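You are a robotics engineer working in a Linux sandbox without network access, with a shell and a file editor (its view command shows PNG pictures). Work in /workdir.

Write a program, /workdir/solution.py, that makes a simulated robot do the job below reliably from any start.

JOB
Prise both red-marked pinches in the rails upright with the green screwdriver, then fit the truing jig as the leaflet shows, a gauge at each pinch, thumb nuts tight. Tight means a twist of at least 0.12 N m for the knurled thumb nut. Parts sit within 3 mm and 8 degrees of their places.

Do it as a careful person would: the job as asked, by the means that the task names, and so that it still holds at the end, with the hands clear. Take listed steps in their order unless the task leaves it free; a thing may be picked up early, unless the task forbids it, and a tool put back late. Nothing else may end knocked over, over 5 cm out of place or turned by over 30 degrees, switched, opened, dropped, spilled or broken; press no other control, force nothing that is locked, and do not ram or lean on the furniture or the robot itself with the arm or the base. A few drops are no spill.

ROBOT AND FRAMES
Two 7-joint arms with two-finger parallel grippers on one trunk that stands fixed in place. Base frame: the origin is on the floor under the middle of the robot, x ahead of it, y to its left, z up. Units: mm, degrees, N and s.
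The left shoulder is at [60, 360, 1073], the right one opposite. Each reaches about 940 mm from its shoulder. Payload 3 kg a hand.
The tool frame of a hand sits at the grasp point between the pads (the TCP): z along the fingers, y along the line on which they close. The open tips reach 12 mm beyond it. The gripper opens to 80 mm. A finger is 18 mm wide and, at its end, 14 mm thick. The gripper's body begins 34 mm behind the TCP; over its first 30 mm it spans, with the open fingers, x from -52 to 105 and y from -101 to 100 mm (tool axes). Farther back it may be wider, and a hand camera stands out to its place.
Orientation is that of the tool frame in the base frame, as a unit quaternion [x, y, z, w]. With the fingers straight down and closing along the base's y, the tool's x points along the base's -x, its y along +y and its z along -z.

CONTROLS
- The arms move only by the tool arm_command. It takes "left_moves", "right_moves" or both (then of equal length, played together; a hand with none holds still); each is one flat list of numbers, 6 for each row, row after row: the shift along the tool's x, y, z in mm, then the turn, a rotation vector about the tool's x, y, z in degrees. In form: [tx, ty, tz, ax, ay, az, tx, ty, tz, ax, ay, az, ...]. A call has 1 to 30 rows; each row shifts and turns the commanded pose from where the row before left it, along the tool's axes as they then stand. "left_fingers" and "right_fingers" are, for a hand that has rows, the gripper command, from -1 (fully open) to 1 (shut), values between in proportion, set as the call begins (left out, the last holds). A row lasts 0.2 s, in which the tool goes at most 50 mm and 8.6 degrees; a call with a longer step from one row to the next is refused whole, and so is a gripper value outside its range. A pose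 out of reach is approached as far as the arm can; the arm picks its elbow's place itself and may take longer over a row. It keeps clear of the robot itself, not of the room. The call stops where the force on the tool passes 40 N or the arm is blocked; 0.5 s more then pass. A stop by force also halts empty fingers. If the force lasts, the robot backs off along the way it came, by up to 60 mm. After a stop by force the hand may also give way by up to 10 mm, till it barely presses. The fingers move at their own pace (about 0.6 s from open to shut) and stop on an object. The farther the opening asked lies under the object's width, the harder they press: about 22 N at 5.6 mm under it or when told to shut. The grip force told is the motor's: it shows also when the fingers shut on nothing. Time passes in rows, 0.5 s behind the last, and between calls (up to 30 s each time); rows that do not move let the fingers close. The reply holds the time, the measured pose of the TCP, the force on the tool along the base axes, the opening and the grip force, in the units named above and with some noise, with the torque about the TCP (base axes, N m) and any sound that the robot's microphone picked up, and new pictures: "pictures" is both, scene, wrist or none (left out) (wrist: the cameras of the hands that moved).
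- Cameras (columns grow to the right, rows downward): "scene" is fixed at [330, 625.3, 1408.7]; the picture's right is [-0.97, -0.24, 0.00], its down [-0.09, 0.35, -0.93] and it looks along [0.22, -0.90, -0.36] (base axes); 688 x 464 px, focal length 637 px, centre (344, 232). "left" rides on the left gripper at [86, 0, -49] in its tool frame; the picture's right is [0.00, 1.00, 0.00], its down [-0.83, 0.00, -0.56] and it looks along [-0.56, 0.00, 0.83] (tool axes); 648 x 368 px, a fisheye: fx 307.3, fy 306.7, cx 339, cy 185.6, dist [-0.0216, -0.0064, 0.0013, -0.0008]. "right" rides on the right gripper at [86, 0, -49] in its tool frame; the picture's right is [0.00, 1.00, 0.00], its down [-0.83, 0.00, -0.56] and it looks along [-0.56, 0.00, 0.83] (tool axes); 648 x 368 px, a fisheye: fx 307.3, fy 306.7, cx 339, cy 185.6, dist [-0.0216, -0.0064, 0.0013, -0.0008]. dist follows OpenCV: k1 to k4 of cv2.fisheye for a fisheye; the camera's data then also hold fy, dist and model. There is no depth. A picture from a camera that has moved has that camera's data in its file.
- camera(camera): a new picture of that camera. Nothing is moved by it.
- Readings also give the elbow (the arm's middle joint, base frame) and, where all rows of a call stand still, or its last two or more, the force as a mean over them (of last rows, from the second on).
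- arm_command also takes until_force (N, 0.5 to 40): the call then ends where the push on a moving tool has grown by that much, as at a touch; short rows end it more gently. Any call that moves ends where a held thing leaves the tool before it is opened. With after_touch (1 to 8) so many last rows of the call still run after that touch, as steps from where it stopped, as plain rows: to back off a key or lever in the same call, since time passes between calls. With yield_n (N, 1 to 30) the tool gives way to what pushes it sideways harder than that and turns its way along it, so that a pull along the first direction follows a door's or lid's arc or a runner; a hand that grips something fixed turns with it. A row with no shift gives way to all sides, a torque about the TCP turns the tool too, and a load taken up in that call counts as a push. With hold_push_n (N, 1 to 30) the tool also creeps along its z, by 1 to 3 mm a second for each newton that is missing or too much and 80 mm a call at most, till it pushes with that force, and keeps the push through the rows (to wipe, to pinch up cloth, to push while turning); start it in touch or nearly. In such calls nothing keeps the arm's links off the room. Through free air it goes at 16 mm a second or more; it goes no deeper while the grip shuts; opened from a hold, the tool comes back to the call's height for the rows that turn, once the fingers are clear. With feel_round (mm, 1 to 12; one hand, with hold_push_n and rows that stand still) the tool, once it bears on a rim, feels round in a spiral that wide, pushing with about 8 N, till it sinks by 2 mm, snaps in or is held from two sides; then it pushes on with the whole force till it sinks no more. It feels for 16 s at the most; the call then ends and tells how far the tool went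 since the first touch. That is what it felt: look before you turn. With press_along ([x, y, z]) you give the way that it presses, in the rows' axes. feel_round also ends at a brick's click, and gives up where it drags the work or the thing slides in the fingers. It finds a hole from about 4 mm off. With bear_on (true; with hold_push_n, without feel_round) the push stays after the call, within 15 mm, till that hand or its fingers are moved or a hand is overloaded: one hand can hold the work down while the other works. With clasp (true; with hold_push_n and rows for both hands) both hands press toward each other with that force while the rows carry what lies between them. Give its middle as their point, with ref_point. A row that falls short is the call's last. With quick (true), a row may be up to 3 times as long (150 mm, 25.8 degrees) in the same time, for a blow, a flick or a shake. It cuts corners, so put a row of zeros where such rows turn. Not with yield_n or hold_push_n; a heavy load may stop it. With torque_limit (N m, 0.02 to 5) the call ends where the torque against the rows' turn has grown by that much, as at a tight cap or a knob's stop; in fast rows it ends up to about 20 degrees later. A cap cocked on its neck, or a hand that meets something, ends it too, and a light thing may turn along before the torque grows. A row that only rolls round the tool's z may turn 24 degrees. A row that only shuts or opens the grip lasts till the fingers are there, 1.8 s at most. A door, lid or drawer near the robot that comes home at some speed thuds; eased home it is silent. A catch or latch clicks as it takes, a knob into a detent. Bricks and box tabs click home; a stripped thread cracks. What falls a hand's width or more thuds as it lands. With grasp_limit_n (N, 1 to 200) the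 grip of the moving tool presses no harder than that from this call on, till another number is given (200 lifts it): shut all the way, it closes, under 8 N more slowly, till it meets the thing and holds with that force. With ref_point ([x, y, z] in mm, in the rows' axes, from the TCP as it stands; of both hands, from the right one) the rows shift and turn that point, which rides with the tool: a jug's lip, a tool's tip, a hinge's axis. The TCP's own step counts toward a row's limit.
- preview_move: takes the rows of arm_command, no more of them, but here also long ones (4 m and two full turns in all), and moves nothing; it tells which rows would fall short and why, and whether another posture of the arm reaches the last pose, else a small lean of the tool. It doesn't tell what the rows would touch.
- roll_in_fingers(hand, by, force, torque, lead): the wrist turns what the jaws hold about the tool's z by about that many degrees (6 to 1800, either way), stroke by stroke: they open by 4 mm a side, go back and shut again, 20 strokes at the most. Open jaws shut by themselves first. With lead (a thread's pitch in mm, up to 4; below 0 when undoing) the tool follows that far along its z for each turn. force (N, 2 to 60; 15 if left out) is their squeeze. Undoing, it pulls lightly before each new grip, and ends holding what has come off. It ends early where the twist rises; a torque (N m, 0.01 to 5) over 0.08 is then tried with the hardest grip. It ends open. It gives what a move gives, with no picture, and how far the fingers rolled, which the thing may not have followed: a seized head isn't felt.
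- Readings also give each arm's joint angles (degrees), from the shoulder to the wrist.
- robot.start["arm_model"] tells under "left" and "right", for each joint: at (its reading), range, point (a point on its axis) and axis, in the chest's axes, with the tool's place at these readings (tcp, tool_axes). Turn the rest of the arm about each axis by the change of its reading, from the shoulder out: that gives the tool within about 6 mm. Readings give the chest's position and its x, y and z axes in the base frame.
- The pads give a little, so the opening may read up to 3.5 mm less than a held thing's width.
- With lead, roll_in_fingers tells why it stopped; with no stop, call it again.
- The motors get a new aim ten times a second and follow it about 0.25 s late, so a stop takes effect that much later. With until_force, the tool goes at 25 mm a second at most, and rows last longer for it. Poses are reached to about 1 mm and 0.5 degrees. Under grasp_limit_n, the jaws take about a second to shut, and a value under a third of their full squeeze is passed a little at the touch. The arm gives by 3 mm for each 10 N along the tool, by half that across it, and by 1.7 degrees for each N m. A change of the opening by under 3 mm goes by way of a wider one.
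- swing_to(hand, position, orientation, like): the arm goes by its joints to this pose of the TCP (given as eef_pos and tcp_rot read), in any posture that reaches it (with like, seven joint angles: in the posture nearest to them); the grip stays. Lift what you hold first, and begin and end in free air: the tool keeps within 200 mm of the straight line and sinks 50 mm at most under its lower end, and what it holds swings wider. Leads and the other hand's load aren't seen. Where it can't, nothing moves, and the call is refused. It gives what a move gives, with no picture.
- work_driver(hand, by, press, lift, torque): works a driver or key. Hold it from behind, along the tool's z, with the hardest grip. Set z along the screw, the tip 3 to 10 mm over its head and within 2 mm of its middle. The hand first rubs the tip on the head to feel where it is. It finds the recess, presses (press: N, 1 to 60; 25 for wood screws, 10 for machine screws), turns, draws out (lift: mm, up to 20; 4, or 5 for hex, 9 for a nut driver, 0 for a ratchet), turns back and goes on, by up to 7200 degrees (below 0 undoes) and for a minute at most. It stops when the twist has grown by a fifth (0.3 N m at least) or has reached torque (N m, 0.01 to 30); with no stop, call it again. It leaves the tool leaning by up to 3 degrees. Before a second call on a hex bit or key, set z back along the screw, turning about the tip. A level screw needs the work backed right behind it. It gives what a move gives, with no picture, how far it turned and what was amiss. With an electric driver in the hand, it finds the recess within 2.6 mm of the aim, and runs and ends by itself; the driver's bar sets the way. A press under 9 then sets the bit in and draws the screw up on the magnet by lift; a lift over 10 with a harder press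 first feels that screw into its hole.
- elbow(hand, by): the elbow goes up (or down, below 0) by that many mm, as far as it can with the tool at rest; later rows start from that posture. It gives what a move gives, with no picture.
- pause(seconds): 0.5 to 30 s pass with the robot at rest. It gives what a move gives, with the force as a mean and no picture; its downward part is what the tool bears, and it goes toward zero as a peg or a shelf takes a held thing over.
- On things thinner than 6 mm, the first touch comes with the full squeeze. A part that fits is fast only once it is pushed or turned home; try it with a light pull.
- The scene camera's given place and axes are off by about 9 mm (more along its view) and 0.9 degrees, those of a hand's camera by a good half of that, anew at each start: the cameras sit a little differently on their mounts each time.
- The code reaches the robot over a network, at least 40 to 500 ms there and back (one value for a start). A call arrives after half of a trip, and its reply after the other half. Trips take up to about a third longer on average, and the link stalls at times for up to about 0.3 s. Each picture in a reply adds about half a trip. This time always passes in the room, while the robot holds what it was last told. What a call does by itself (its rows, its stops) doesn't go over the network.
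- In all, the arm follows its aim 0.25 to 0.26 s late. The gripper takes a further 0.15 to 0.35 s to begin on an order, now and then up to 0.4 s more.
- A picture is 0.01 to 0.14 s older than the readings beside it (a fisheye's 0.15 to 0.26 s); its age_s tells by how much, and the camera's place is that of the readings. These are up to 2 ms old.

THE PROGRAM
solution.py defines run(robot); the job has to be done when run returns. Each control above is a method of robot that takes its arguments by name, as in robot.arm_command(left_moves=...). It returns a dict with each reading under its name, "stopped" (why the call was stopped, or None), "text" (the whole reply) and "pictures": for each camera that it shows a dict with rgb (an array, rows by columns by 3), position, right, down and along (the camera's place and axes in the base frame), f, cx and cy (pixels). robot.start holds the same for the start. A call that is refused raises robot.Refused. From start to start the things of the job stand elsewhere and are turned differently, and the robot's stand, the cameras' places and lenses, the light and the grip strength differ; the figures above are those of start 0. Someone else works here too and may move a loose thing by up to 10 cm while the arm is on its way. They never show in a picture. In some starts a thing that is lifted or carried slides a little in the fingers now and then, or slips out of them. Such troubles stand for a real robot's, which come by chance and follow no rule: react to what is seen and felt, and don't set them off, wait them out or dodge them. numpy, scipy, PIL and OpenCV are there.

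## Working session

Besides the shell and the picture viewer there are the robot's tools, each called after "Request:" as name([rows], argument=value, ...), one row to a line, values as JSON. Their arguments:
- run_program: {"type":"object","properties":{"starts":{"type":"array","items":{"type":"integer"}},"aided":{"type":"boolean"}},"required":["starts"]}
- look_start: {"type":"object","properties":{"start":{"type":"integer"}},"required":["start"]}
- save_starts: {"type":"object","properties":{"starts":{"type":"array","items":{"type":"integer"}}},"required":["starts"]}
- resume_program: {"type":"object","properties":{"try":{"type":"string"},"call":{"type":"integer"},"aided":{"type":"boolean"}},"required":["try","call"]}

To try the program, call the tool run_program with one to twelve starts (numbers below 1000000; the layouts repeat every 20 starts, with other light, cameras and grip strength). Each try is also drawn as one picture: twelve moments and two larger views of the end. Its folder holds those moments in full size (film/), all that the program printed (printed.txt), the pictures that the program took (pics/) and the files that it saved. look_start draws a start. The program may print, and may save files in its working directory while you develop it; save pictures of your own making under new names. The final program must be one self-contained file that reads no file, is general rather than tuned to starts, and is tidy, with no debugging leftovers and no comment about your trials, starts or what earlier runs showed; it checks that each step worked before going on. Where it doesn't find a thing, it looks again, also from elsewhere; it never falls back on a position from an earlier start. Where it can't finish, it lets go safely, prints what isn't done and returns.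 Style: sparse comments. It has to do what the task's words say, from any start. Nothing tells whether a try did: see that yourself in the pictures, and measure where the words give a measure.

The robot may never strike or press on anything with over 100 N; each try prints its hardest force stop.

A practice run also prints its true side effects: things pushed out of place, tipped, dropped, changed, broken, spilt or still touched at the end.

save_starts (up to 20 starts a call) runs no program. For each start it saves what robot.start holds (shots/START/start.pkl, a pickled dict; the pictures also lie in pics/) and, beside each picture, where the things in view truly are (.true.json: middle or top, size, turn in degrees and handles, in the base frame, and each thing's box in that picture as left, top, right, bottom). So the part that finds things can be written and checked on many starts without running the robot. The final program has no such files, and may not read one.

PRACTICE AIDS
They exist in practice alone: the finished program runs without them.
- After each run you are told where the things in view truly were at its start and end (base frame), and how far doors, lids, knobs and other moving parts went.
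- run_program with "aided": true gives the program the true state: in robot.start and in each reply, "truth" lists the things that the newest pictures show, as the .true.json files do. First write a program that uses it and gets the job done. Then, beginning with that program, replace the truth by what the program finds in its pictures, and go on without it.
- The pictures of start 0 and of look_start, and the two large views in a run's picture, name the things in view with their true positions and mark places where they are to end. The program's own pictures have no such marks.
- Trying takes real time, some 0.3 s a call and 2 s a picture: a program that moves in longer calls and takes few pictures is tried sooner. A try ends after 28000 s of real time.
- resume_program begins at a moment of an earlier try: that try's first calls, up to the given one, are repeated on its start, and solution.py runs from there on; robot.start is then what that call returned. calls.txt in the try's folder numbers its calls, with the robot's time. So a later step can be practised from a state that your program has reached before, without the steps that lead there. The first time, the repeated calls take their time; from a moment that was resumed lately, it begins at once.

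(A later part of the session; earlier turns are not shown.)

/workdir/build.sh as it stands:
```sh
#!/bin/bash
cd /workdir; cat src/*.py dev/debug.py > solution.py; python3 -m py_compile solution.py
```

```bash
cd /workdir; cat src/j_grasp.py src/k_parts.py
```

```text
# ---------------------------------------------------------------- planning grasps

PITCHES = np.arange(-40, 63)
Grasp = collections.namedtuple('Grasp', 'cost arm tool width opening direct')


def set_down_costs(part, up):
    """For each of PITCHES, the cost of laying the part down and its tilt at rest; up is in the tool frame."""
    level = np.sin(np.radians(PITCHES)) * up[0] - np.cos(np.radians(PITCHES)) * up[2]
    tilt = np.degrees(np.arccos(np.clip(level if part.sided else np.abs(level), -1, 1)))
    steep = np.maximum(0, np.maximum(PITCHES - 45, -26 - PITCHES))
    if part.kind is DRIVER:
        return (90 - tilt) / 5 + steep / 3, 0 * tilt
    limits, care = ((6, 128), 6) if part.kind is GAUGE else ((45, 116), 15)
    rest = 90 * np.digitize(tilt, limits)
    return rest / 5 + np.abs(tilt - rest) / care + steep / (8 if part.sided else 3) + np.abs(PITCHES) / 100, rest


def closings(part):
    """The lines on which the fingers can close: direction, whether it suits fitting, play across it, and cost."""
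    R, x = part.pose.R, part.kind.half[0]
    if part.kind.round:
        first = unit(np.cross(Z, R[:, 2])) if slope(R[:, 2]) > 1 else Y
        lines = [(turn(R[:, 2], a) @ first, True, 5, 0) for a in range(0, 180, 15)] + [(R[:, 2], False, 5, 0)]
    else:
        lines = [(R[:, 1], True, x / 2, 0), (R[:, 0], False, 4, 3 * (x > 30)), (R[:, 2], False, x / 3, 2)]
        lines += [(turn(Z, a) @ R[:, 0], False, 2, 5) for a in (-28, -14, 14, 28) if part.kind is GAUGE]
    return [(s * line, *rest) for line, *rest in lines for s in (1, -1) if abs(line[2]) < 0.55]


def attitudes(part):
    """The hand's turns for picking the part, each with its cost, the play and whether it can be fitted so."""
    up = part.up
    for y, proper, play, extra in closings(part):
        z = unit(y * y[2] - Z)
        level = np.c_[np.cross(y, z), y, z]
        square = -math.degrees(math.atan2(up @ level[:, 0], -up @ z))
        for pitch in [square] * (-30 < square < 50) + [0, -10, 10, -20, 20, -28, 30, 40, 48] + [-35, 55] * part.sided:
            R = level @ turn(Y, pitch)
            direct = proper and -up @ R[:, 2] > 0.9995 and up[2] > 0.975
            cost = extra + slope(R[:, 2]) / 40 + (0 if direct else 4 + set_down_costs(part, up @ R)[0].min())
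            yield cost, R, play, direct


def placings(kind, place):
    """The poses in which a part is right at its place, as a hand might bring it."""
    yaws = [0, 180] + [a + b for a in (0, 180) for b in (-30, -15, 15, 30)] * kind.round
    return [place @ Pose([0, 0, 0], turn(Z, yaw)) for yaw in yaws]


def finger_places(bench, close, part, R, play, centred):
    """Where the fingers fit round the part at this turn of the hand: cost, pose, width and opening, the best first."""
    _, y, z = (part.kind.cloud @ part.pose.R.T @ R).T
    width, middle = np.ptp(y), (y.max() + y.min()) / 2
    lip = -max(z[side * y > (side * y).max() - 0.3].min() for side in (-1, 1))
    shallowest = max(11.5, 8 + lip)
    deepest = np.clip(14.2 - (part.kind.body @ part.pose.R.T @ R[:, 2]).max(), 5, 9.5)
    places = []
    for aside in (0, 0.5, -0.5, 1, -1):
        for depth, spare in itertools.product(steps(shallowest, deepest, 1.2), (6, 12)):
            tool, opening = Pose(part.pose.p - R @ [aside * play, -middle, depth], R), min(80, width + spare)
            gap = close.finger_gap(tool, finger_boxes(opening, width))
            if gap > 0.6:
                cost = 1.5 * abs(aside) + 0.5 * (depth - deepest) + 1.5 * np.clip(depth - shallowest + 2, 0, 2)
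                cost += 1.5 * max(0, 4 - gap) + 1.5 * (spare < 12) + 4 * (centred and aside != 0)
                places.append((cost + 4 * bench.failures(tool), tool, width, opening))
            elif spare == 6:
                break
        if places and min(place[0] for place in places) < 0.75:
            break
    return sorted(places, key=lambda place: place[0])


def plan_grasp(bench, part, place=None):
    """The best way to pick the part, if possible such that it can go straight to the place."""
    middle, centred = part.pose.p, part.kind is NUT
    space = bench.space(without=part)
    close = space.within(middle - 50 - part.kind.half[0], middle + 50 + part.kind.half[0])
    options, best = [], Grasp(60, *[None] * 5)
    for arm in bench.arms:
        reaches = place is not None and arm.strain(Pose(place.p + 40 * Z, hand_turn(-45 * arm.sign))) < 0.8
        for cost, R, play, direct in attitudes(part):
            tool = Pose(middle - 8 * R[:, 2], R)
            if arm.strain(tool) < 0.95:
                cost += arm.effort(tool) + 4 * (direct and not reaches)
                options.append((cost, arm, R, play, direct and reaches))
    for cost, arm, R, play, direct in sorted(options, key=lambda option: option[0]):
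        if cost > best.cost:
            break
        for extra, tool, width, opening in finger_places(bench, close, part, R, play, centred and direct)[:4]:
            room = cost + extra < best.cost and space.gap(tool, BODY, 12)
            total = cost + extra + (12 - room) / 5
            if room > 3 and total < best.cost and arm.gap(space, tool.shifted(-42 * R[:, 2]), 6, opening) >= 6:
                off_centre = centred and abs(tool.local(middle)[0]) > 1
                best = Grasp(total, arm, tool, width, opening, direct and not off_centre)
    return best if best.arm else None


def slides(bench, part):
    """The shifts along which the part can be drawn over its support, those that end with most room first."""
    P, middle = part.points(), part.pose.p
    points = bench.space(without=part).within(middle - 250, middle + 250).points
    base = bench.level(middle)
    low = cKDTree(points[(points[:, 2] > base + 2.5) & (points[:, 2] < P[:, 2].max()), :2].tolist() + [[0, 0]])
    tall = cKDTree(points[points[:, 2] > base + 50, :2].tolist() + [[0, 0]])
    outline = cv2.convexHull(np.float32(P[:, :2]))[:, 0]
    outline = np.vstack(np.linspace(outline, np.roll(outline, 1, 0), 8))
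    room = lambda shift: low.query(outline + shift[:2])[0].min()
    least, options = min(2.0, room(np.zeros(3)) - 0.3), []
    for direction in spokes(36):
        for length in range(3, 85, 3):
            shift = length * direction
            if room(shift) < least or length > 12 and room(shift) < 1.2 or bench.level(middle + shift) != base:
                break
            if length > 15 and length % 12 == 0:
                ring = middle + shift + spokes(12) * (part.kind.half[0] + 10)
                for_fingers = low.query(ring[:, :2])[0].reshape(2, 6).min(0).max()
                gain = min(room(shift), 25) + min(for_fingers, 15) + min(tall.query((middle + shift)[:2])[0], 130) / 8
                options.append((length / 12 - gain + 12 * bench.visits(middle + shift), shift))
    return [shift for _, shift in sorted(options, key=lambda option: option[0])]


def plan_drag(bench, part):
    """An arm, the pose of its shut fingertips on top of the part, and the shift that draws the part into the open."""
    space, P, middle = bench.space(without=part), part.points(), part.pose.p
    close, tips = space.within(middle - 150, middle + 150), finger_boxes(0)
    touches = []
    for yaw, pitch, x, y in grid(range(0, 360, 15), [0, 15, -15, 30], [0, -6, 6], [0, -6, 6, -11, 11]):
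        R = hand_turn(yaw, pitch)
        tool = Pose(middle - R @ [x - 9 * np.sign(pitch), y, 12], R)
        L = tool.local(P)
        under = (np.abs(L[:, :2]) < [10, 15]).all(1)
        tool = tool.shifted(R[:, 2] * (L[under, 2].min(initial=12) - 12))
        cost = abs(pitch) / 10 + math.hypot(x, y) / 4 + 4 * bench.failures(tool)
        touches += [(cost + arm.effort(tool), arm, tool) for arm in bench.arms if arm.strain(tool) < 0.9]
    touches = (touch for touch in sorted(touches, key=lambda touch: touch[0]) if close.gap(touch[2], tips, 2) > 1.5)
    touches = list(itertools.islice((touch for touch in touches if touch[1].gap(space, touch[2], 2, 0) > 1.5), 25))
    for shift in slides(bench, part)[:25]:
        for _, arm, tool in touches:
            if all(close.gap(tool.shifted(shift * t), tips, 2) > 1 for t in steps(1, 0, 0.15)):
                if arm.gap(space, tool.shifted(shift), 2, 0) > 1:
                    return arm, tool, shift
    return None


def free_spots(bench, kind):
    """Places for laying a part down, each with a cost that falls with the room round it."""
    spots, points = bench.spots(12, 20), bench.points()
    feet = bench.level(spots[:, None] + spokes(8) * (kind.half[0] + 4))
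    spots, room = spots[np.ptp(feet, axis=1) < 1], []
    spots = spots[np.argsort(spots[:, 2])]
    for level in np.unique(spots[:, 2]):
        higher = cKDTree(points[(points[:, 2] > level + 2) & (points[:, 2] < level + 70), :2])
        room.extend(higher.query(spots[spots[:, 2] == level, :2])[0] - kind.half[0])
    room, (x, y, _) = np.array(room), bench.plate.local(spots).T
    cost = np.maximum(0, 35 - room) / 6 + np.hypot(x + 80, y) / 100 + 2 * (spots[:, 2] > bench.floor + 1)
    cost += np.maximum(0, 130 - cKDTree(points[points[:, 2] > bench.floor + 65, :2]).query(spots[:, :2])[0]) / 15
    cost += 1.5 * bench.visits(spots)
    free = (room > 4) & ((np.abs(x) > 55) | (np.abs(y) > 100))
    return spots[free], cost[free]


def next_pick_cost(bench, space, part, pose, tilt):
    """What it will cost to pick a part that is let go at the pose and comes to rest at this tilt."""
    kind, rested = part.kind, copy.copy(part)
    rested.pose = pose
    R = swing(rested.up, {0: Z, 90: unit(rested.up * [1, 1, 0]), 180: -Z}[tilt]) @ pose.R
    rested.pose = Pose([*pose.p[:2], bench.level(pose.p) - (kind.cloud @ R[2]).min()], R)
    for cost, R, _, _ in sorted(attitudes(rested), key=lambda attitude: attitude[0]):
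        tool = Pose(rested.pose.p - 6 * R[:, 2], R)
        if min(arm.strain(tool) for arm in bench.arms) < 0.8 and space.gap(tool, BODY, 5) >= 5:
            return cost
    return 60


def plan_set_down(bench, arm):
    """Hand poses that lay the held part down in a free place, as nearly upright as can be; the best come first."""
    part, held, space = arm.load, arm.load.pose, bench.space(arm)
    costs, tilts_at_rest = set_down_costs(part, held.R[:, 2])
    scale = np.c_[np.arange(len(costs)), 0 * PITCHES]
    spread, finest = peaks(scale, -costs, -99, 7, 8), peaks(scale, -costs, -99, 0, 6 * (part.kind is GAUGE))
    choices = {k for k, _ in [*spread, *finest]}
    fingers = finger_boxes(min(80, arm.opening + 14), arm.opening)
    spots, spot_costs = free_spots(bench, part.kind)
    options = []
    for level in np.unique(spots[:, 2]):
        on = spots[:, 2] == level
        for spot in peaks(spots[on], -spot_costs[on], -99, 30, 12):
            near, spot_cost = space.within(spot - 300, spot + 300), spot_costs[(spots == spot).all(1)][0]
            for yaw, k in itertools.product(range(0, 360, 45), choices):
                R = hand_turn(yaw, PITCHES[k])
                P = held(part.kind.cloud) @ R.T
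                tool = Pose(spot - np.r_[P[:, :2].mean(0), P[:, 2].min()], R)
                if (np.abs(bench.fixed['tray'].local(P + tool.p)[:, :2]) < TRAY[:2]).all():
                    cost = costs[k] + spot_cost + arm.effort(tool)
                    options.append((cost, tool, tilts_at_rest[k], near, (*spot, yaw)))
    plans = {}
    for cost, tool, tilt, near, key in sorted(options, key=lambda option: option[0]):
        if len(plans) > 5 and cost + 4 * (tilt > 0) > min(plan[0] for plan in plans.values()):
            break
        if key not in plans and arm.strain(tool) < 0.9 and near.gap(tool, BODY, 3) >= 3:
            if near.finger_gap(tool.shifted(0.7 * Z), fingers) > 2.5:
                plans[key] = cost + next_pick_cost(bench, near, part, tool @ held, tilt), tool
    return [tool for _, tool in sorted(plans.values(), key=lambda plan: plan[0])]


# ---------------------------------------------------------------- handling the parts

def pick(bench, part, grasp):
    """Grips and lifts the part; tells whether the hand has it."""
    arm, kind, tool = bench.use(grasp.arm), part.kind, grasp.tool
    back = lambda distance: tool.shifted(-distance * tool.R[:, 2])
    arm.grip(grasp.opening)
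    if bench.go(arm, back(50)):
        score, pose = kind.shape.refine(part.pose, [arm.shoot()], [1, 1, 0, 0, 0, 1], (1, 1, 0, 0, 0))
        note('  hover', round(score, 2), pose.p - part.pose.p)
        if (score < part.score - 0.3 or np.linalg.norm(pose.p - part.pose.p) > 2.5) and part.steady < 2:
            return False
        if arm.settle(back(16 - tool.local(part.points())[:, 2].min())) and not arm.probe(back(4), 5):
            arm.probe(tool, 5, 1.2)
        short = (tool.p - arm.tool.p) @ tool.R[:, 2]
        if short < 2.5 and -max(4.5, grasp.width / 5) < arm.grip(0) - grasp.width < 1.5:
            arm.load, part.pose, part.width = part, gripped_pose(part, arm.tool), arm.opening
            bench.parts.remove(part)
            if part.threaded:
                unscrew(arm)
            arm.follow([arm.tool.shifted(45 * Z)], step=8)
            note('  picked', round(short, 1), arm.opening, arm.load.pose.p)
            return True
        note('  pick failed', round(short, 1), arm.opening)
        arm.grip(grasp.opening)
        arm.follow([back(50)], step=10)
    bench.failed.append(tool)
    return False


def gripped_pose(part, tool):
    """The part's pose in the tool frame, once the pads have squared it."""
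    held, up = tool.inverse() @ part.pose, part.up @ tool.R
    if abs(up[1]) > 0.7:
        up, along = Y * np.sign(up[1]), unit(held.R[:, 0] * [1, 0, 1] + 1e-6 * X)
    else:
        up = unit(up * [1, 0, 1])
        along = Y if not part.kind.round and abs(held.R[1, 0]) > 0.7 else np.cross(Y, up)
    return Pose(held.p * [1, 0, 1], np.c_[along, np.cross(up, along), up])


def drag(bench, part):
    """Draws a part that the fingers can't get round into the open, under their tips; tells whether there was a way."""
    plan = plan_drag(bench, part)
    note('  drag', plan and (plan[0].side, plan[0].split(plan[1])[0][3:], plan[1].p - part.pose.p, plan[2]))
    if plan:
        arm, tool, shift = plan
        bench.use(arm).grip(0)
        bench.failed.append(tool)
        if bench.go(arm, tool.shifted(35 * Z)):
            if arm.settle(tool.shifted(6 * Z)) and arm.probe(tool.shifted(-4 * Z), 3):
                rows = arm.rows(arm.between(arm.tool, arm.tool.shifted(shift), 3)[:24])
                arm.press(6, -Z, [STILL] * 3 + rows + [STILL] * 3)
                note('  dragged', arm.tool.p - tool.p, arm.read('contact_force'), arm.reading['stopped'])
                part.pose = part.pose.shifted((arm.tool.p - tool.p) * [1, 1, 0])
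                part.steady = part.misses = 0
                bench.used_spots.append(part.pose.p)
            arm.follow([arm.tool.shifted(35 * Z)], step=8)
        arm.grip(50)
    return bool(plan)


def still_held(arm):
    return abs(arm.opening - arm.load.width) < 2


def measure_load(bench, arm, surely):
    """Sees whether the held part has slid in the fingers; if so, the other hand's camera helps to find where to."""
    shots, kind, axes = [arm.shoot()], arm.load.kind, arm.tool.R
    score, pose = kind.shape.refine(arm.held, shots, [1.5, 0, 0, 0, 0, 0], (2, 1, 0, 0, 0), 40, axes)
    note('  load', round(score, 2), arm.held.local(pose.p), check(Part(kind, arm.held), shots))
    if surely or score < kind.least - 0.25 or np.linalg.norm(pose.p - arm.held.p) > 2:
        shots += bench.looks(bench.other(arm), arm.held.p, 2, shots, slants=(55, 68), distances=(170, 220))[1:]
        bench.park(bench.other(arm))
        score, pose = best_fit(kind.shape.refine(arm.held, shots, [d, 0.3, d, 0, 3 * d, 0], axes=axes) for d in (1, 3))
        note('  load*', len(shots), round(score, 2), arm.held.local(pose.p), round(slope(pose.R[:, 2]), 1), check(Part(kind, pose), shots), keep(shots, 'load', arm.held))
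        if len(shots) > 1 and score > kind.least - 0.2:
            arm.load.pose = arm.tool.inverse() @ pose


def release(bench, arm, spare=10):
    part = arm.load
    part.pose, arm.load = arm.held, None
    part.steady, part.misses, part.threaded = 0, 0, False
    if part.kind is DRIVER:
        bench.fixed['driver'] = part.pose
    else:
        bench.parts.append(part)
    arm.grip(max(arm.opening, min(80, arm.opening + spare)))
    arm.follow([arm.tool.shifted(45 * Z)], step=12)
    return part


def set_down(bench, arm):
    """Lays the held part in a free place, from where it can be picked well."""
    if arm.opening < 3:
        bench.last_seen[arm.load.kind], arm.load = arm.held.p, None
        note('  lost it')
        return
    for tool in plan_set_down(bench, arm)[:6]:
        if bench.go(arm, tool.shifted(25 * Z)):
            arm.probe(tool.shifted(-1.5 * Z), 3)
            note('  set down', bench.plate.local(arm.held.p), round(slope(arm.tool.R[:, 2])), round(slope(arm.held.R[:, 2])), arm.tool.p - tool.p)
            bench.used_spots.append(release(bench, arm, 14).pose.p)
            return
        if arm.opening < 3:
            return set_down(bench, arm)
    raise Trouble('there was no free place for the %s' % arm.load.kind.name)


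def seat(bench, arm, place):
    """Lowers the held part onto its stud or into the groove; tells whether it went home."""
    kind, space = arm.load.kind, bench.space(arm)
    rim = bench.plate.p[2] + (RAIL_TOP if kind is GAUGE else STUD_TOP)
    entry = rim - (place.p[2] + kind.cloud[:, 2].min())
    enough = entry - 2 if kind is NUT else 2.0

    def cost(pose):
        tool = arm.holding_at(pose.shifted(2.5 * Z))
        fingers = space.finger_gap(tool, finger_boxes(arm.opening + 10, arm.opening))
        return arm.effort(tool) + 2 * max(0, 4 - fingers) + max(0, 12 - space.gap(tool.shifted(12 * Z), BODY, 12))

    target = min(placings(kind, place), key=cost)
    above = lambda height: arm.holding_at(target.shifted(height * Z))
    height = lambda: arm.held.p[2] - place.p[2]
    for attempt in range(3):
        if not bench.go(arm, above(entry + 16)) or not still_held(arm):
            return False
        measure_load(bench, arm, attempt > 0)
        if slope(arm.load.pose.R[:, 2]) > 12:
            return False
        if arm.settle(above(entry + 3), 0.4):
            arm.probe(above(-1.5))
        note('  down', round(height(), 1), 'of', round(entry, 1), (arm.held.p - place.p)[:2])
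        for _ in range(3):
            before = height()
            if before < enough or not still_held(arm):
                break
            arm.press(8, -Z, [STILL] * 10, feel_round=2 + attempt)
            if enough < height() < before - 1.5:
                arm.probe(arm.tool.shifted(-Z * (height() + 1.5)))
            note('  feel', round(height(), 1), (arm.held.p - place.p)[:2])
            if height() > before - 1.5:
                break
        home = still_held(arm) and height() < enough and np.linalg.norm((arm.held.p - place.p)[:2]) < 5
        # A nut takes the thread only with its lower side; upside down it slides all the way.
        inverted = home and kind is NUT and height() < 3
        if home and not inverted:
            return True
        arm.follow([arm.tool.shifted(Z * (entry + 16 - height()))], step=8)
        if inverted:
            arm.load.pose, arm.load.sided = arm.load.pose @ FLIP, True
            return False
    return False


def twist(arm):
    """Turns the nut a little further with the hardest grip, and gives the torque that this took."""
    tool, torque = arm.tool, 0.0
    arm.grip(0)
    before = arm.read('wrist_torque')[2]
    for _ in range(4):
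        arm.command([np.r_[0, 0, 0, 0, 0, 1]] * 4 + [STILL] * 3)
        torque = max(torque, arm.read('wrist_torque')[2] - before)
        note('  twist', round(before, 2), round(arm.read('wrist_torque')[2], 2), arm.read('finger_force'))
        if torque > TIGHT:
            break
    arm.grip(34)
    arm.follow([tool])
    return torque


def tighten(arm, place):
    """Runs the nut down; tells whether it came tight."""
    for _ in range(9):
        before = arm.held.p[2]
        arm.reading = arm.robot.roll_in_fingers(hand=arm.side, by=1800, lead=PITCH, torque=TIGHT, force=22)
        note('  roll', arm.held.p - place.p, arm.reading['stopped'], arm.reading.get('fingers rolled'))
        if (arm.reading['stopped'] or before - arm.held.p[2] < 0.6) and twist(arm) > 0.8 * TIGHT:
            return True
    return False


def unscrew(arm):
    for _ in range(5):
        arm.reading = arm.robot.roll_in_fingers(hand=arm.side, by=-1800, lead=-PITCH, force=30)
        note('  unscrew', arm.held.p, arm.opening, arm.reading['stopped'])
        if still_held(arm):
            return
    arm.grip(0)


def in_place(part, place):
    square = part.kind.round or abs(part.pose.R[:, 0] @ place.R[:, 0]) > 0.995
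    return square and part.up[2] > math.cos(math.radians(7)) and np.linalg.norm(part.pose.p - place.p) < 2.5


def sits(bench, arm, part, place):
    """Looks whether the part sits at its place, and renews its pose."""
    kind = part.kind
    shots = bench.looks(arm, place.p, 2, without=part, slants=(35,))
    places = place.p + np.outer(steps(-2, 45, 1), Z)
    score, pose = kind.shape.search(places, place.R[None], shots, [0.6, 0.6, 1, 1.5, 1.5, 1], 1, 1)
    if kind is GAUGE:
        score, pose = kind.shape.refine(part.pose, shots, [1, 2, 1, 1, 1, 1])
    part.pose, part.score = pose, score
    note('  sits', kind.name, round(score, 2), place.local(pose.p), round(slope(pose.R[:, 2]), 1), check(part, shots))
    return part.margin > -0.15 and in_place(part, place)


def in_the_way(bench, kind, place):
    """The loose parts where the hand must work to fit a part."""
    low, high = ([-26, -34, -11], [26, 34, 50]) if kind is GAUGE else ([-24, -44, -60], [24, 44, 60])
    inside = lambda P: ((P > low) & (P < high)).all(1).any()
    return [part for part in bench.parts if not part.fitted and inside(place.local(part.points()))]


def make_room(bench, part):
    """Draws a part into the open, or takes away a neighbour that hems it in."""
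    distance = lambda other: np.linalg.norm(other.pose.p - part.pose.p)
    neighbours = sorted((p for p in bench.parts if p is not part and not p.fitted and distance(p) < 60), key=distance)
    if not drag(bench, part):
        for neighbour in neighbours:
            if plan_grasp(bench, neighbour):
                return move(bench, neighbour)
        bench.failed.clear()


def move(bench, part, place=None):
    """Picks the part and brings it to the place if it can, else to a free one; tells whether it is fitted."""
    if not bench.inspect(bench.nearer_arm(part.pose.p), part):
        bench.last_seen[part.kind] = part.pose.p
        return False
    if place and part.kind is not NUT and in_place(part, place):
        part.fitted = True
        return True
    grasp = plan_grasp(bench, part, place)
    if not grasp or part.misses > 3 and not part.threaded:
        note('  no grasp', keep([], 'site', part.pose))
        make_room(bench, part)
        return False
    note('  grasp', grasp.arm.side, round(grasp.cost, 1), grasp.arm.split(grasp.tool)[0][3:], grasp.tool.local(part.pose.p), grasp.opening, grasp.direct)
    arm = grasp.arm
    if not pick(bench, part, grasp):
        part.misses += 1
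        return False
    if not (grasp.direct and still_held(arm) and seat(bench, arm, place)):
        set_down(bench, arm)
        return False
    tight = part.kind is not NUT or tighten(arm, place)
    part = release(bench, arm, 0 if part.kind is NUT else 10)
    part.threaded = part.kind is NUT
    part.fitted = sits(bench, arm, part, place) and tight
    return part.fitted


def search_place(bench, kind, place):
    """Looks whether a part that has gone missing has dropped onto its stud or into the groove."""
    part = Part(kind, place)
    sits(bench, bench.use(bench.nearer_arm(place.p)), part, place)
    if part.margin > 0 and not any(clash(part, other) for other in bench.parts):
        part.threaded = kind is NUT
        bench.parts.append(part)


def fit(bench, kind, place):
    for _ in range(25):
        while bench.last_seen:
            lost, point = bench.last_seen.popitem()
            if bench.lacks(lost) and not bench.search_round(lost, point) and lost is kind:
                search_place(bench, kind, place)
        blockers = sorted(in_the_way(bench, kind, place), key=lambda part: part.kind is kind)
        loose = [part for part in bench.parts if part.kind is kind and not part.fitted]
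        distance = lambda part: np.linalg.norm(part.pose.p - place.p) + 200 * (part.sided and part.up[2] < 0.9)
        if len(blockers) > 1 or blockers and blockers[0].kind is not kind:
            move(bench, blockers[0])
        elif not loose:
            bench.search(kind)
        elif move(bench, min(blockers or loose, key=distance), place):
            return
    raise Trouble('a %s could not be fitted' % kind.name)


def recheck(bench, kind, place):
    """Fits a part anew if it has left its place."""
    part = min(bench.parts, key=lambda part: np.linalg.norm(part.pose.p - place.p))
    arm = bench.use(bench.nearer_arm(place.p))
    part.fitted = sits(bench, arm, part, place) or sits(bench, arm, part, place)
    if not part.fitted:
        fit(bench, kind, place)


def assembly():
    """The leaflet's steps after the prising: each part's kind and its place on the plate."""
    order = [(GAUGE, flat_pose(0, y, RAIL_TOP + 7, 90)) for y in (PINCH, -PINCH)]
    height = 0.0
    for kind in (SPACER, ROLLER, SPACER, BRIDGE, NUT):
        order += [(kind, Pose(p + Z * (height + kind.half[2]))) for p in ([0 * X] if kind is BRIDGE else STUDS)]
        height += 2 * kind.half[2]
    return order
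```

```bash
cd /workdir; cat src/l_driver.py src/z_run.py dev/debug.py
```

```text
# ---------------------------------------------------------------- prising

HANDLE_GRIP = 180.0
LEANS = (14, 3, 17, 5, 22, 6, 22)


def driver_at(bench, x, y, z, yaw, lean=0.0):
    return bench.plate @ Pose([x, y, z], turn(Y, lean) @ turn(Z, yaw))


def driver_arm(bench):
    return min(bench.arms, key=lambda arm: np.linalg.norm(bench.fixed['stand'].p - arm.shoulder))


def grip_driver(bench, arm, tool, approach, opening=48):
    """Grips the handle at this pose of the hand, coming by way of the offset; tells whether the hand has it."""
    arm.grip(opening)
    if not bench.go(arm, tool.shifted(1.5 * approach)):
        return False
    arm.settle(tool.shifted(approach), 1)
    arm.probe(tool, 6)
    if np.linalg.norm(arm.tool.p - tool.p) < 5:
        arm.settle(tool, 0.8)
        if abs(arm.grip(0) - 27.5) < 2.5:
            driver = bench.fixed.pop('driver')
            arm.load = Part(DRIVER, Pose(arm.tool.local(driver.p) * [1, 0, 1], tool.R.T @ driver.R))
            arm.load.width = arm.opening
            return True
        arm.grip(opening)
    bench.failed.append(tool)
    arm.follow([tool.shifted(2 * approach)], step=12)
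    return False


def draw_driver(bench, arm):
    """Draws the screwdriver from its stand, gripped so that the arm reaches both pinches."""
    stowed = bench.fixed['driver']
    work = [driver_at(bench, 0, y, z, -90 * arm.sign, lean)
            for y in (PINCH, -PINCH) for z, lean in ((70, 0), (0, 22), (0, -22))] + [stowed.shifted(125 * Z)]
    grips = [Pose(HANDLE_GRIP * Z, hand_turn(0, -pitch)) for pitch in range(0, 50, 5)]
    tool = stowed @ min(grips, key=lambda grip: max(0.55, *[arm.strain(pose @ grip) for pose in work]))
    note('driver grip', round(slope(tool.R[:, 2])))
    if grip_driver(bench, arm, tool, 35 * Z - 10 * tool.R[:, 2]):
        arm.follow([arm.tool.shifted(125 * Z)], step=8)


def plan_lift(bench):
    """A grip on the lying screwdriver that lets the hand hold it upright: arm, pose and opening, or None."""
    lying, options = bench.fixed.pop('driver'), []
    space, bench.fixed['driver'] = bench.space(), lying
    upright = [bench.fixed['stand'] @ flat_pose(0, 0, POST[2] + 20, yaw) for yaw in range(0, 360, 45)]
    pitches = [*range(30, 101, 10), -70, -80]
    for along, pitch, back, opening in grid(range(146, 197, 10), pitches, [0, 3, 6, 10], [46, 37]):
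        R = hand_turn(0, -pitch) if pitch > 0 else hand_turn(180, -pitch)
        grip = Pose(along * Z - back * R[:, 2], R)
        cost = abs(pitch) / 10 + back / 2 + abs(along - 170) / 15 - opening / 9 + 4 * bench.failures(lying @ grip)
        for arm in bench.arms:
            if arm.strain(lying @ grip) < 0.95 and any(arm.strain(pose @ grip) < 0.9 for pose in upright):
                options.append((cost + arm.effort(lying @ grip), arm, lying @ grip, opening))
    for _, arm, tool, opening in sorted(options, key=lambda option: option[0]):
        if space.finger_gap(tool, finger_boxes(opening, 28)) > 1 and space.gap(tool, BODY, 3) >= 3:
            if arm.gap(space, tool.shifted(50 * Z), 10, opening) >= 10:
                return arm, tool, opening
    return None


def lift_driver(bench):
    plan = plan_lift(bench)
    note('lift driver', plan and (plan[0].side, bench.fixed['driver'].local(plan[1].p), slope(plan[1].R[:, 2]), plan[2]))
    if not plan:
        handle = bench.fixed['driver'](HANDLE_GRIP * Z)
        move(bench, min(bench.parts, key=lambda part: np.linalg.norm(part.pose.p - handle)))
        return
    arm, tool, opening = plan
    if grip_driver(bench, bench.use(arm), tool, 35 * Z, opening):
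        arm.follow([arm.tool.shifted(70 * Z)], step=8)
        arm.load.askew = True


def driver_in_stand(bench):
    return np.linalg.norm(bench.fixed['stand'].local(bench.fixed['driver'](SHAFT_LENGTH * Z))[:2]) < 10


def find_driver(bench, arm):
    """Looks for the screwdriver in its stand, then all over the bench."""
    stowed = bench.fixed['driver'] = bench.fixed['stand'] @ STOWED
    bench.surveyed = False
    shots = bench.looks(arm, stowed(HANDLE_MIDDLE * Z), 3, slants=(40,), distances=(230, 280))
    places = stowed(np.outer(steps(0, 100, 4) + HANDLE_MIDDLE, Z))
    score, pose = HANDLE.search(places, stowed.R[None], shots, [1, 1, 2, 0, 0, 0])
    note('in stand?', round(score, 2), stowed.local(pose.p), keep(shots, 'stand', stowed))
    turns = np.array([turn(Z, yaw) @ turn(Y, tilt) for yaw, tilt in grid(range(0, 360, 10), [100, 90, 80, 65, 45, 25])])
    for slant in (0, 25) * int(score < 0.05):
        shots = bench.sweep(bench.arms, bench.spots(125, 40), slants=(slant, 20))
        places = np.vstack([bench.spots(5, 18) + z * Z for z in (20, 45, 80)])
        for peak in peaks(places, colour_votes(bench, shots, places, 'green'), 0.6, 40, 8):
            near = peak + grid(steps(-30, 30, 10), steps(-30, 30, 10), [-8, 8])
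            views = best_views(bench, shots, peak, 4)
            score, pose = best_fit([(score, pose), HANDLE.search(near, turns, views, [5] * 6, 5, 4)])
            note('  lying?', bench.plate.local(peak), round(score, 2), bench.plate.local(pose.p), pose.R[:, 2])
        keep(shots, 'lying', pose)
        if score > 0.05:
            bench.fixed['driver'] = pose @ Pose(-HANDLE_MIDDLE * Z)
            shots = bench.looks(bench.use(arm), pose.p, 3, distances=(200, 240))
            score, pose = HANDLE.refine(pose, shots, [3, 3, 3, 3, 3, 3])
            axis = pose.R[:, 2]
            pose = Pose(pose.p, turn(Z, heading(axis)) @ turn(Y, math.degrees(math.acos(axis[2]))))
            note('  close', round(score, 2), bench.plate.local(pose.p), axis, check(Part(DRIVER, pose @ Pose(-52.5 * Z)), shots), keep(shots, 'close', pose))
            if score > 0.2:
                break
    if score < 0.05:
        raise Trouble('the screwdriver slipped from the hand and was not found')
    bench.fixed['driver'], bench.surveyed = pose @ Pose(-HANDLE_MIDDLE * Z), True


def fit_driver(held, tool, shots):
    """The screwdriver's pose, given that it may have swung, slid or rolled between the pads."""
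    shape = DRIVER.shape
    starts = [held.swung(turn(tool.R[:, 1], angle), tool.p) @ Pose(slide * Z)
              for angle, slide in grid(steps(-15, 15, 0.75), steps(-16, 8, 4))]
    scores = shape.score(np.array([s.p for s in starts]), np.array([s.R for s in starts]), shots, 2)
    starts = [held] + [starts[k] for k in np.argsort(-scores)[:4]]
    fit = best_fit(shape.refine(start, shots, [2, 2, 1.5, 1, 1, 0], (3, 2, 2, 1, 1, 0, 0, 0, 0, 0)) for start in starts)
    rolled = [fit[1] @ flat_pose(0, 0, 0, roll) for roll in range(-90, 90, 15)]
    fits = [shape.refine(start, shots, [1, 1, 2, 0.3, 0.3, 0], (2, 1, 1, 0, 0, 0, 0), 60) for start in rolled]
    unrolled, best = best_fit([fit, fits[6]]), best_fit(fits)
    return best if best[0] > unrolled[0] + 0.05 else unrolled


def measure_driver(bench, arm):
    """Has the other hand's camera see where the tip is and how the blade is turned."""
    other = bench.other(arm)
    tools = [arm.holding_at(driver_at(bench, -40, 0, 75, yaw)) for yaw in range(0, 360, 45)]
    tool = min(tools, key=lambda tool: max(arm.strain(tool), 0.9) * 10 - arm.sign * tool.R[0, 1])
    if not bench.go(arm, tool) or not still_held(arm):
        return False
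    shots = bench.looks(other, arm.held(30 * Z), 3, slants=(65,), distances=(190, 240))
    bench.park(other)
    score, pose = fit_driver(arm.held, arm.tool, shots)
    note('driver', len(shots), round(score, 2), arm.held.local(pose.p), turn_vector(arm.held.R.T @ pose.R), keep(shots, 'driver', arm.held))
    if len(shots) > 1 and score > DRIVER.least:
        arm.load.pose = arm.tool.inverse() @ pose
        arm.load.askew |= abs(arm.load.pose.R[1, 0]) > 0.2
    return still_held(arm)


def driver_holder(bench):
    for arm in bench.arms:
        if arm.load and not still_held(arm):
            arm.load = None
            arm.grip(60)
    return next((arm for arm in bench.arms if arm.load), None)


def hold_driver(bench, for_work):
    """The arm that holds the screwdriver, if for work in a proper grip; else None if it is in its stand."""
    for attempt in range(8):
        if not driver_holder(bench):
            if attempt > 2 or 'driver' not in bench.fixed or not driver_in_stand(bench):
                find_driver(bench, bench.use(driver_arm(bench)))
            if not driver_in_stand(bench):
                lift_driver(bench)
            elif for_work:
                draw_driver(bench, bench.use(driver_arm(bench)))
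            else:
                return None
        arm = driver_holder(bench)
        if arm and measure_driver(bench, arm):
            if not (arm.load.askew and for_work):
                return arm
            insert_driver(bench, arm)
    raise Trouble('the screwdriver could not be taken up')


def pinch_angle(bench, arm, side):
    """How far the red piece of rail leans into the groove, seen from straight above."""
    across, along = steps(-6, 8, 0.1), side * PINCH + steps(-11, 11, 1)
    pinch = bench.plate([0, side * PINCH, RAIL_TOP])
    for shot in bench.looks(bench.use(arm), pinch, 1, slants=(0, 15), distances=(130, 170)):
        redness = shot.rgb @ np.float32([1, -0.5, -0.5])
        red = np.median(shot.plan(redness, bench.plate, -side * across, along, RAIL_TOP), 1)
        edge = across[np.argmax(red > red.max() / 2)]
        note('pinch', side, round(edge, 2), round(red.max()), bench.plate.local(shot.eye.p), flaps([shot]))
        if red.max() > 15:
            return math.degrees((3.0 - edge) / (RAIL_TOP - 3))
    return None


def prise(bench, arm, side):
    """Slides the blade along the groove into the pinch at this end, and levers the bent rail back."""
    yaw, y = -90 * arm.sign, side * PINCH
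    at = lambda x, y, z: arm.holding_at(driver_at(bench, x, y, z, yaw))
    tip = lambda: bench.plate.local(arm.held.p)
    if not bench.go(arm, at(0, y - 27 * side, 65)):
        return False
    arm.settle(at(0, y - 27 * side, RAIL_TOP + 6))
    done = arm.probe(at(0, y - 27 * side, -3), 3) and tip()[2] < 9
    note('floor', tip(), done)
    if done:
        arm.load.pose = arm.tool.inverse() @ arm.held.shifted(Z * (3 - tip()[2]))
        arm.settle(at(0, y - 27 * side, 15))
        arm.follow([at(4 * side, y - 27 * side, 15), at(4 * side, y, 15), at(2.5 * side, y, 12)], step=4)
        arm.press(11, -arm.held.R[:, 2])
        done = tip()[2] < 11
        note('wedged', tip(), done)
    lean = 0
    for goal in LEANS + (0,) if done else ():
        count = math.ceil(abs(goal - lean) / 2)
        row = np.r_[0, 0, 0, bench.plate.R[:, 1] @ arm.tool.R * side * (lean - goal) / count]
        pivot = [float(v) for v in arm.load.pose(3 * Z)]
        if goal:
            arm.press(11, -arm.held.R[:, 2], [row] * count + [STILL] * 3, ref_point=pivot)
        else:
            arm.command([row] * count + [STILL] * 3, ref_point=pivot)
        note('lean', goal, tip(), moment(arm), arm.reading['stopped'])
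        lean = goal
    arm.follow([arm.tool.shifted(Z * (65 - tip()[2]) - side * X)], step=8)
    return done


def insert_driver(bench, arm):
    """Feels the held screwdriver into its stand and lets go of it there."""
    stowed = bench.fixed['stand'] @ STOWED
    cost = lambda yaw: arm.effort(arm.holding_at(stowed @ flat_pose(0, 0, 100, yaw))) + 3 * (yaw % 180 > 0)
    target = stowed @ flat_pose(0, 0, 0, min(range(0, 360, 30), key=cost))
    entry = POST[2] - STOWED.p[2]
    at = lambda x, y, z: arm.holding_at(target @ Pose([x, y, z]))
    height = lambda: arm.held.p[2] - stowed.p[2]
    if not bench.go(arm, at(0, 0, entry + 18)):
        return
    for y, x in grid([0, 2, -2], [0, 1.3, -1.3, 2.6, -2.6, 3.9, -3.9]):
        if not still_held(arm):
            return
        arm.settle(at(x, y, entry + 4), 0.4)
        arm.probe(at(x, y, entry - 12), 3)
        note('stow', x, y, round(height() - entry, 1), stowed.local(arm.held.p))
        if height() < entry - 8:
            arm.probe(at(x, y, -3), 6)
            note('stow', round(height(), 1), stowed.local(arm.held.p))
            if height() < 25:
                arm.load, bench.fixed['driver'] = None, stowed
                arm.grip(48)
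                arm.follow([arm.tool.shifted(55 * Z - 15 * arm.tool.R[:, 2])], step=10)
                return
        arm.follow([arm.tool.shifted(Z * (entry + 4 - height()))], step=8)


def stow_driver(bench):
    for _ in range(4):
        arm = hold_driver(bench, False)
        if arm:
            insert_driver(bench, arm)
        if not driver_holder(bench):
            find_driver(bench, bench.use(driver_arm(bench)))
            if driver_in_stand(bench):
                return
    raise Trouble('the screwdriver did not go back into its stand')


def straighten(bench, side):
    for attempt in range(7):
        arm = driver_holder(bench)
        if arm and attempt in (2, 4):
            arm.load.askew = True
        if attempt or not arm:
            arm = hold_driver(bench, True)
        if prise(bench, arm, side):
            angle = pinch_angle(bench, bench.other(arm), side)
            bench.use(arm)
            if angle is not None and angle < 2.5:
                return
    raise Trouble('a pinch did not come upright')


# ---------------------------------------------------------------- the job

def tasks(bench):
    """The job's steps in their order, each as its name and its action."""
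    yield 'finding the things', bench.survey
    yield 'prising the near pinch', lambda: straighten(bench, 1)
    yield 'prising the far pinch', lambda: straighten(bench, -1)
    yield 'putting the screwdriver back', lambda: stow_driver(bench)
    for kind, place in assembly():
        yield 'fitting a ' + kind.name, lambda kind=kind, place=place: fit(bench, kind, bench.plate @ place)
    for kind, place in assembly()[:2]:
        yield 'checking a ' + kind.name, lambda kind=kind, place=place: recheck(bench, kind, bench.plate @ place)


def clear_hands(bench):
    for arm in sorted(bench.arms, key=lambda arm: not arm.load) if bench.fixed else ():
        try:
            if arm.load and arm.load.kind is DRIVER and still_held(arm):
                insert_driver(bench, arm)
            if arm.load:
                set_down(bench, arm)
            bench.park(arm)
        except Exception as trouble:
            print('The %s hand is not clear: %s.' % (arm.side, trouble))


def run(robot):
    bench = Bench(robot)
    to_do = list(tasks(bench))
    for _ in range(3):
        try:
            while to_do:
                to_do[0][1]()
                to_do.pop(0)
        except Exception as trouble:
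            print('Trouble with %s: %s.' % (to_do[0][0], trouble))
            note(__import__('traceback').format_exc())
        clear_hands(bench)
        if not to_do:
            print('Done: both pinches are upright and the jig is fitted.')
            return
    print('Not done: %s.' % ', '.join(name for name, _ in to_do))


import pickle, time
np.set_printoptions(suppress=True, precision=1, linewidth=250, legacy='1.25')
STATE = {}
NAMES = {'spacer': SPACER, 'ball roller': ROLLER, 'knurled thumb nut': NUT, 'groove gauge': GAUGE, 'roller bridge': BRIDGE, 'green flat screwdriver': DRIVER}
_shoot, _run, _init, _command = Arm.shoot, run, Bench.__init__, Arm.command


def shoot(self):
    reply = self.robot.camera(camera=self.side)
    shot = Shot(reply['pictures'][self.side], self)
    shot.truth = reply.get('truth') or []
    STATE['n'] = STATE.get('n', 0) + 1
    STATE['calls'] = STATE.get('calls', 0) + 1
    return shot


def command(self, rows, **options):
    stopped = _command(self, rows, **options)
    STATE['t'] = self.reading['time_s']
    if STATE['t'] > 3200:
        raise SystemExit('time cap')
    if stopped and not any(k in options for k in ('until_force', 'feel_round')) or stopped and 'limit' in stopped:
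        note('!!', self.side, stopped[:110], self.tool.p, self.read('joint angles'))
    return stopped


def init(self, robot):
    _init(self, robot)
    STATE['bench'] = self


Arm.shoot, Bench.__init__, Arm.command = shoot, init, command


def note(*words):
    with open('log.txt', 'a') as f:
        print('%4d' % STATE.get('t', 0), *words, file=f)


def check(part, shots):
    T = [t for s in shots for t in s.truth if NAMES.get(t['name']) is part.kind]
    if not T:
        return ''
    c = part.pose([0, 0, -6.5] if part.kind is GAUGE else [0, 0, 0])
    t = min(T, key=lambda t: np.linalg.norm(c - t['centre']))
    return 'TRUE%s t%d' % (np.array(t['centre']) - c, t['tilt'])


def report(bench, shots):
    note('parts', len(bench.parts), 'shots', len(shots))
    for p in bench.parts + bench.suspects:
        note('   ', p.kind.name, bench.plate.local(p.pose.p), round(slope(p.pose.R[:, 2])), round(p.score, 2), check(p, shots), '?' * (p in bench.suspects))
    if len(bench.parts) < 11:
        keep(shots, 'survey', bench.plate)


def keep(shots, tag, pose):
    b = STATE['bench']
    STATE['k'] = STATE.get('k', 0) + 1
    data = [(dict(s.lens, rgb=cv2.imencode('.png', s.rgb)[1]), s.arm.side, s.arm.mount, s.arm.balance, s.opening, s.truth) for s in shots]
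    pickle.dump((data, (pose.p, pose.R), dict({n: (p.p, p.R) for n, p in b.fixed.items()}, parts=[(p.kind.name, p.pose.p, p.pose.R, p.fitted) for p in b.parts])), open('%s%03d.pkl' % (tag, STATE['k']), 'wb'))
    return ''


def flaps(shots):
    return {t['name'][:4]: t['now'] for s in shots for t in s.truth if 'pinched' in t['name']}


def moment(arm):
    F, T = arm.read('contact_force') + [0, 0, 1.2], arm.read('wrist_torque')
    return 'M %.2f F %.1f' % ((T + np.cross(arm.tool.p - arm.held.p, F) / 1000)[1], F @ arm.held.R[:, 2])


def run(robot):
    t = time.time()
    try:
        _run(robot)
    except SystemExit:
        print('time cap')
    finally:
        note('end: real %d s, cpu %d s, %d pictures' % (time.time() - t, time.process_time(), STATE.get('n', 0)))
```

```bash
cd /workdir; cat dev/t36.py | head -40; ./build.sh; export OMP_NUM_THREADS=1; timeout 200 python3 -u dev/t36.py 2>&1 | head -30
```

```text
exec(open('/workdir/dev/harness.py').read().split("if __name__")[0])
def play(b,p,place):
    out=[]
    for step in range(7):
        t=time.time(); g=plan_grasp(b,p,place)
        if not g:
            d=plan_drag(b,p)
            if not d: out.append('STUCK'); break
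            p.pose=p.pose.shifted(d[2]); b.used_spots.append(p.pose.p); out.append('drag'); continue
        if g.direct: out.append('DIRECT %.0f'%g.cost); break
        a=g.arm; a.reading=dict(a.reading); R=g.tool.R
        a.reading[a.side+'_eef_pos']=g.tool.p+45*Z; a.reading[a.side+'_tcp_rot']=Rotation.from_matrix(R).as_quat(); a.reading[a.side+'_opening']=g.width
        b.parts.remove(p); p.pose=gripped_pose(p,g.tool); a.load=p; t1=time.time()
        tool=plan_set_down(b,a)[0]; pose=tool@p.pose; a.load=None; b.parts.append(p); p.pose=pose
        tilt=np.degrees(np.arccos(np.clip(p.up[2],-1,1))); rest=90*np.digitize(tilt,(9,137) if p.kind is GAUGE else (54,126))
        R=swing(p.up,[Z,unit(p.up*[1,1,0]),-Z][rest//90])@pose.R; p.pose=Pose([*pose.p[:2],b.level(pose.p)-(p.kind.cloud@R[2]).min()],R); b.used_spots.append(p.pose.p)
        out.append('[c%.0f pick %d set %d tilt %d->%d at %s %.0f+%.0fs]'%(g.cost,-np.degrees(np.arcsin(-g.tool.R[2,0])),-np.degrees(np.arcsin(-tool.R[2,0])),tilt,rest,b.plate.local(p.pose.p).astype(int),t1-t,time.time()-t1))
        a.reading[a.side+'_eef_pos']=a.rest.p; a.reading[a.side+'_tcp_rot']=[0,1,0,0]
    return ' '.join(out)
for arg in sys.argv[1:]:
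    n,k,tilt=arg.split(':'); b=make_bench(int(n)); K={k.name[0]:k for k in KINDS}[k]
    place=[b.plate@pl for kk,pl in assembly() if kk is K][0]
    ps=[p for p in b.parts if p.kind is K]; p=max(ps,key=lambda p:slope(p.up)-p.pose.p[2]/100)
    if tilt:
        R=turn(Z,heading(p.pose.R[:,0]))@turn(X,float(tilt)); p.pose=Pose([*p.pose.p[:2],b.level(p.pose.p)-(K.cloud@R[2]).min()],R); p.sided=True
    print(arg,desc(b,p),play(b,p,place),flush=True)
```

```bash
cd /workdir; export OMP_NUM_THREADS=1; timeout 500 python3 -u dev/t36.py 14:g: 19:t:180 12:r: 18:s: 3:b:90 0:t: 2>&1 | cut -c1-400
```

```text
14:g: ga(81,-150,8 t89) [c31 pick -9 set -10 tilt 89->90 at [  38 -272   14] 7+8s] [c12 pick -34 set 51 tilt 4->0 at [-97   3   7] 1+2s] DIRECT 2
19:t:180 th(-124,-294,7 t0) [c31 pick -19 set 45 tilt 114->90 at [-97   4  -1] 3+9s] [c10 pick 0 set 46 tilt 44->0 at [-97  28  -4] 3+2s] DIRECT 2
12:r: ro(-129,-225,17 t89) [c29 pick 0 set 0 tilt 90->90 at [-97 -20   5] 3+2s] [c8 pick -27 set 37 tilt 25->0 at [-97 -20  -6] 0+2s] DIRECT 2
18:s: sp(87,-234,9 t89) [c25 pick 0 set 0 tilt 90->90 at [-97 -32  -2] 2+6s] [c11 pick -19 set 29 tilt 41->0 at [-97   4  -7] 2+2s] DIRECT 2
3:b:90 br(-35,244,12 t89) [c28 pick -19 set -19 tilt 89->90 at [-73 208   0] 2+2s] [c14 pick 0 set 46 tilt 44->0 at [-97 -68  -7] 1+4s] DIRECT 2
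0:t: th(-120,-235,10 t89) [c23 pick 0 set 0 tilt 90->90 at [-97 -80  -1] 1+7s] [c10 pick -9 set 45 tilt 35->0 at [ -97 -104   -4] 2+2s] DIRECT 2
```

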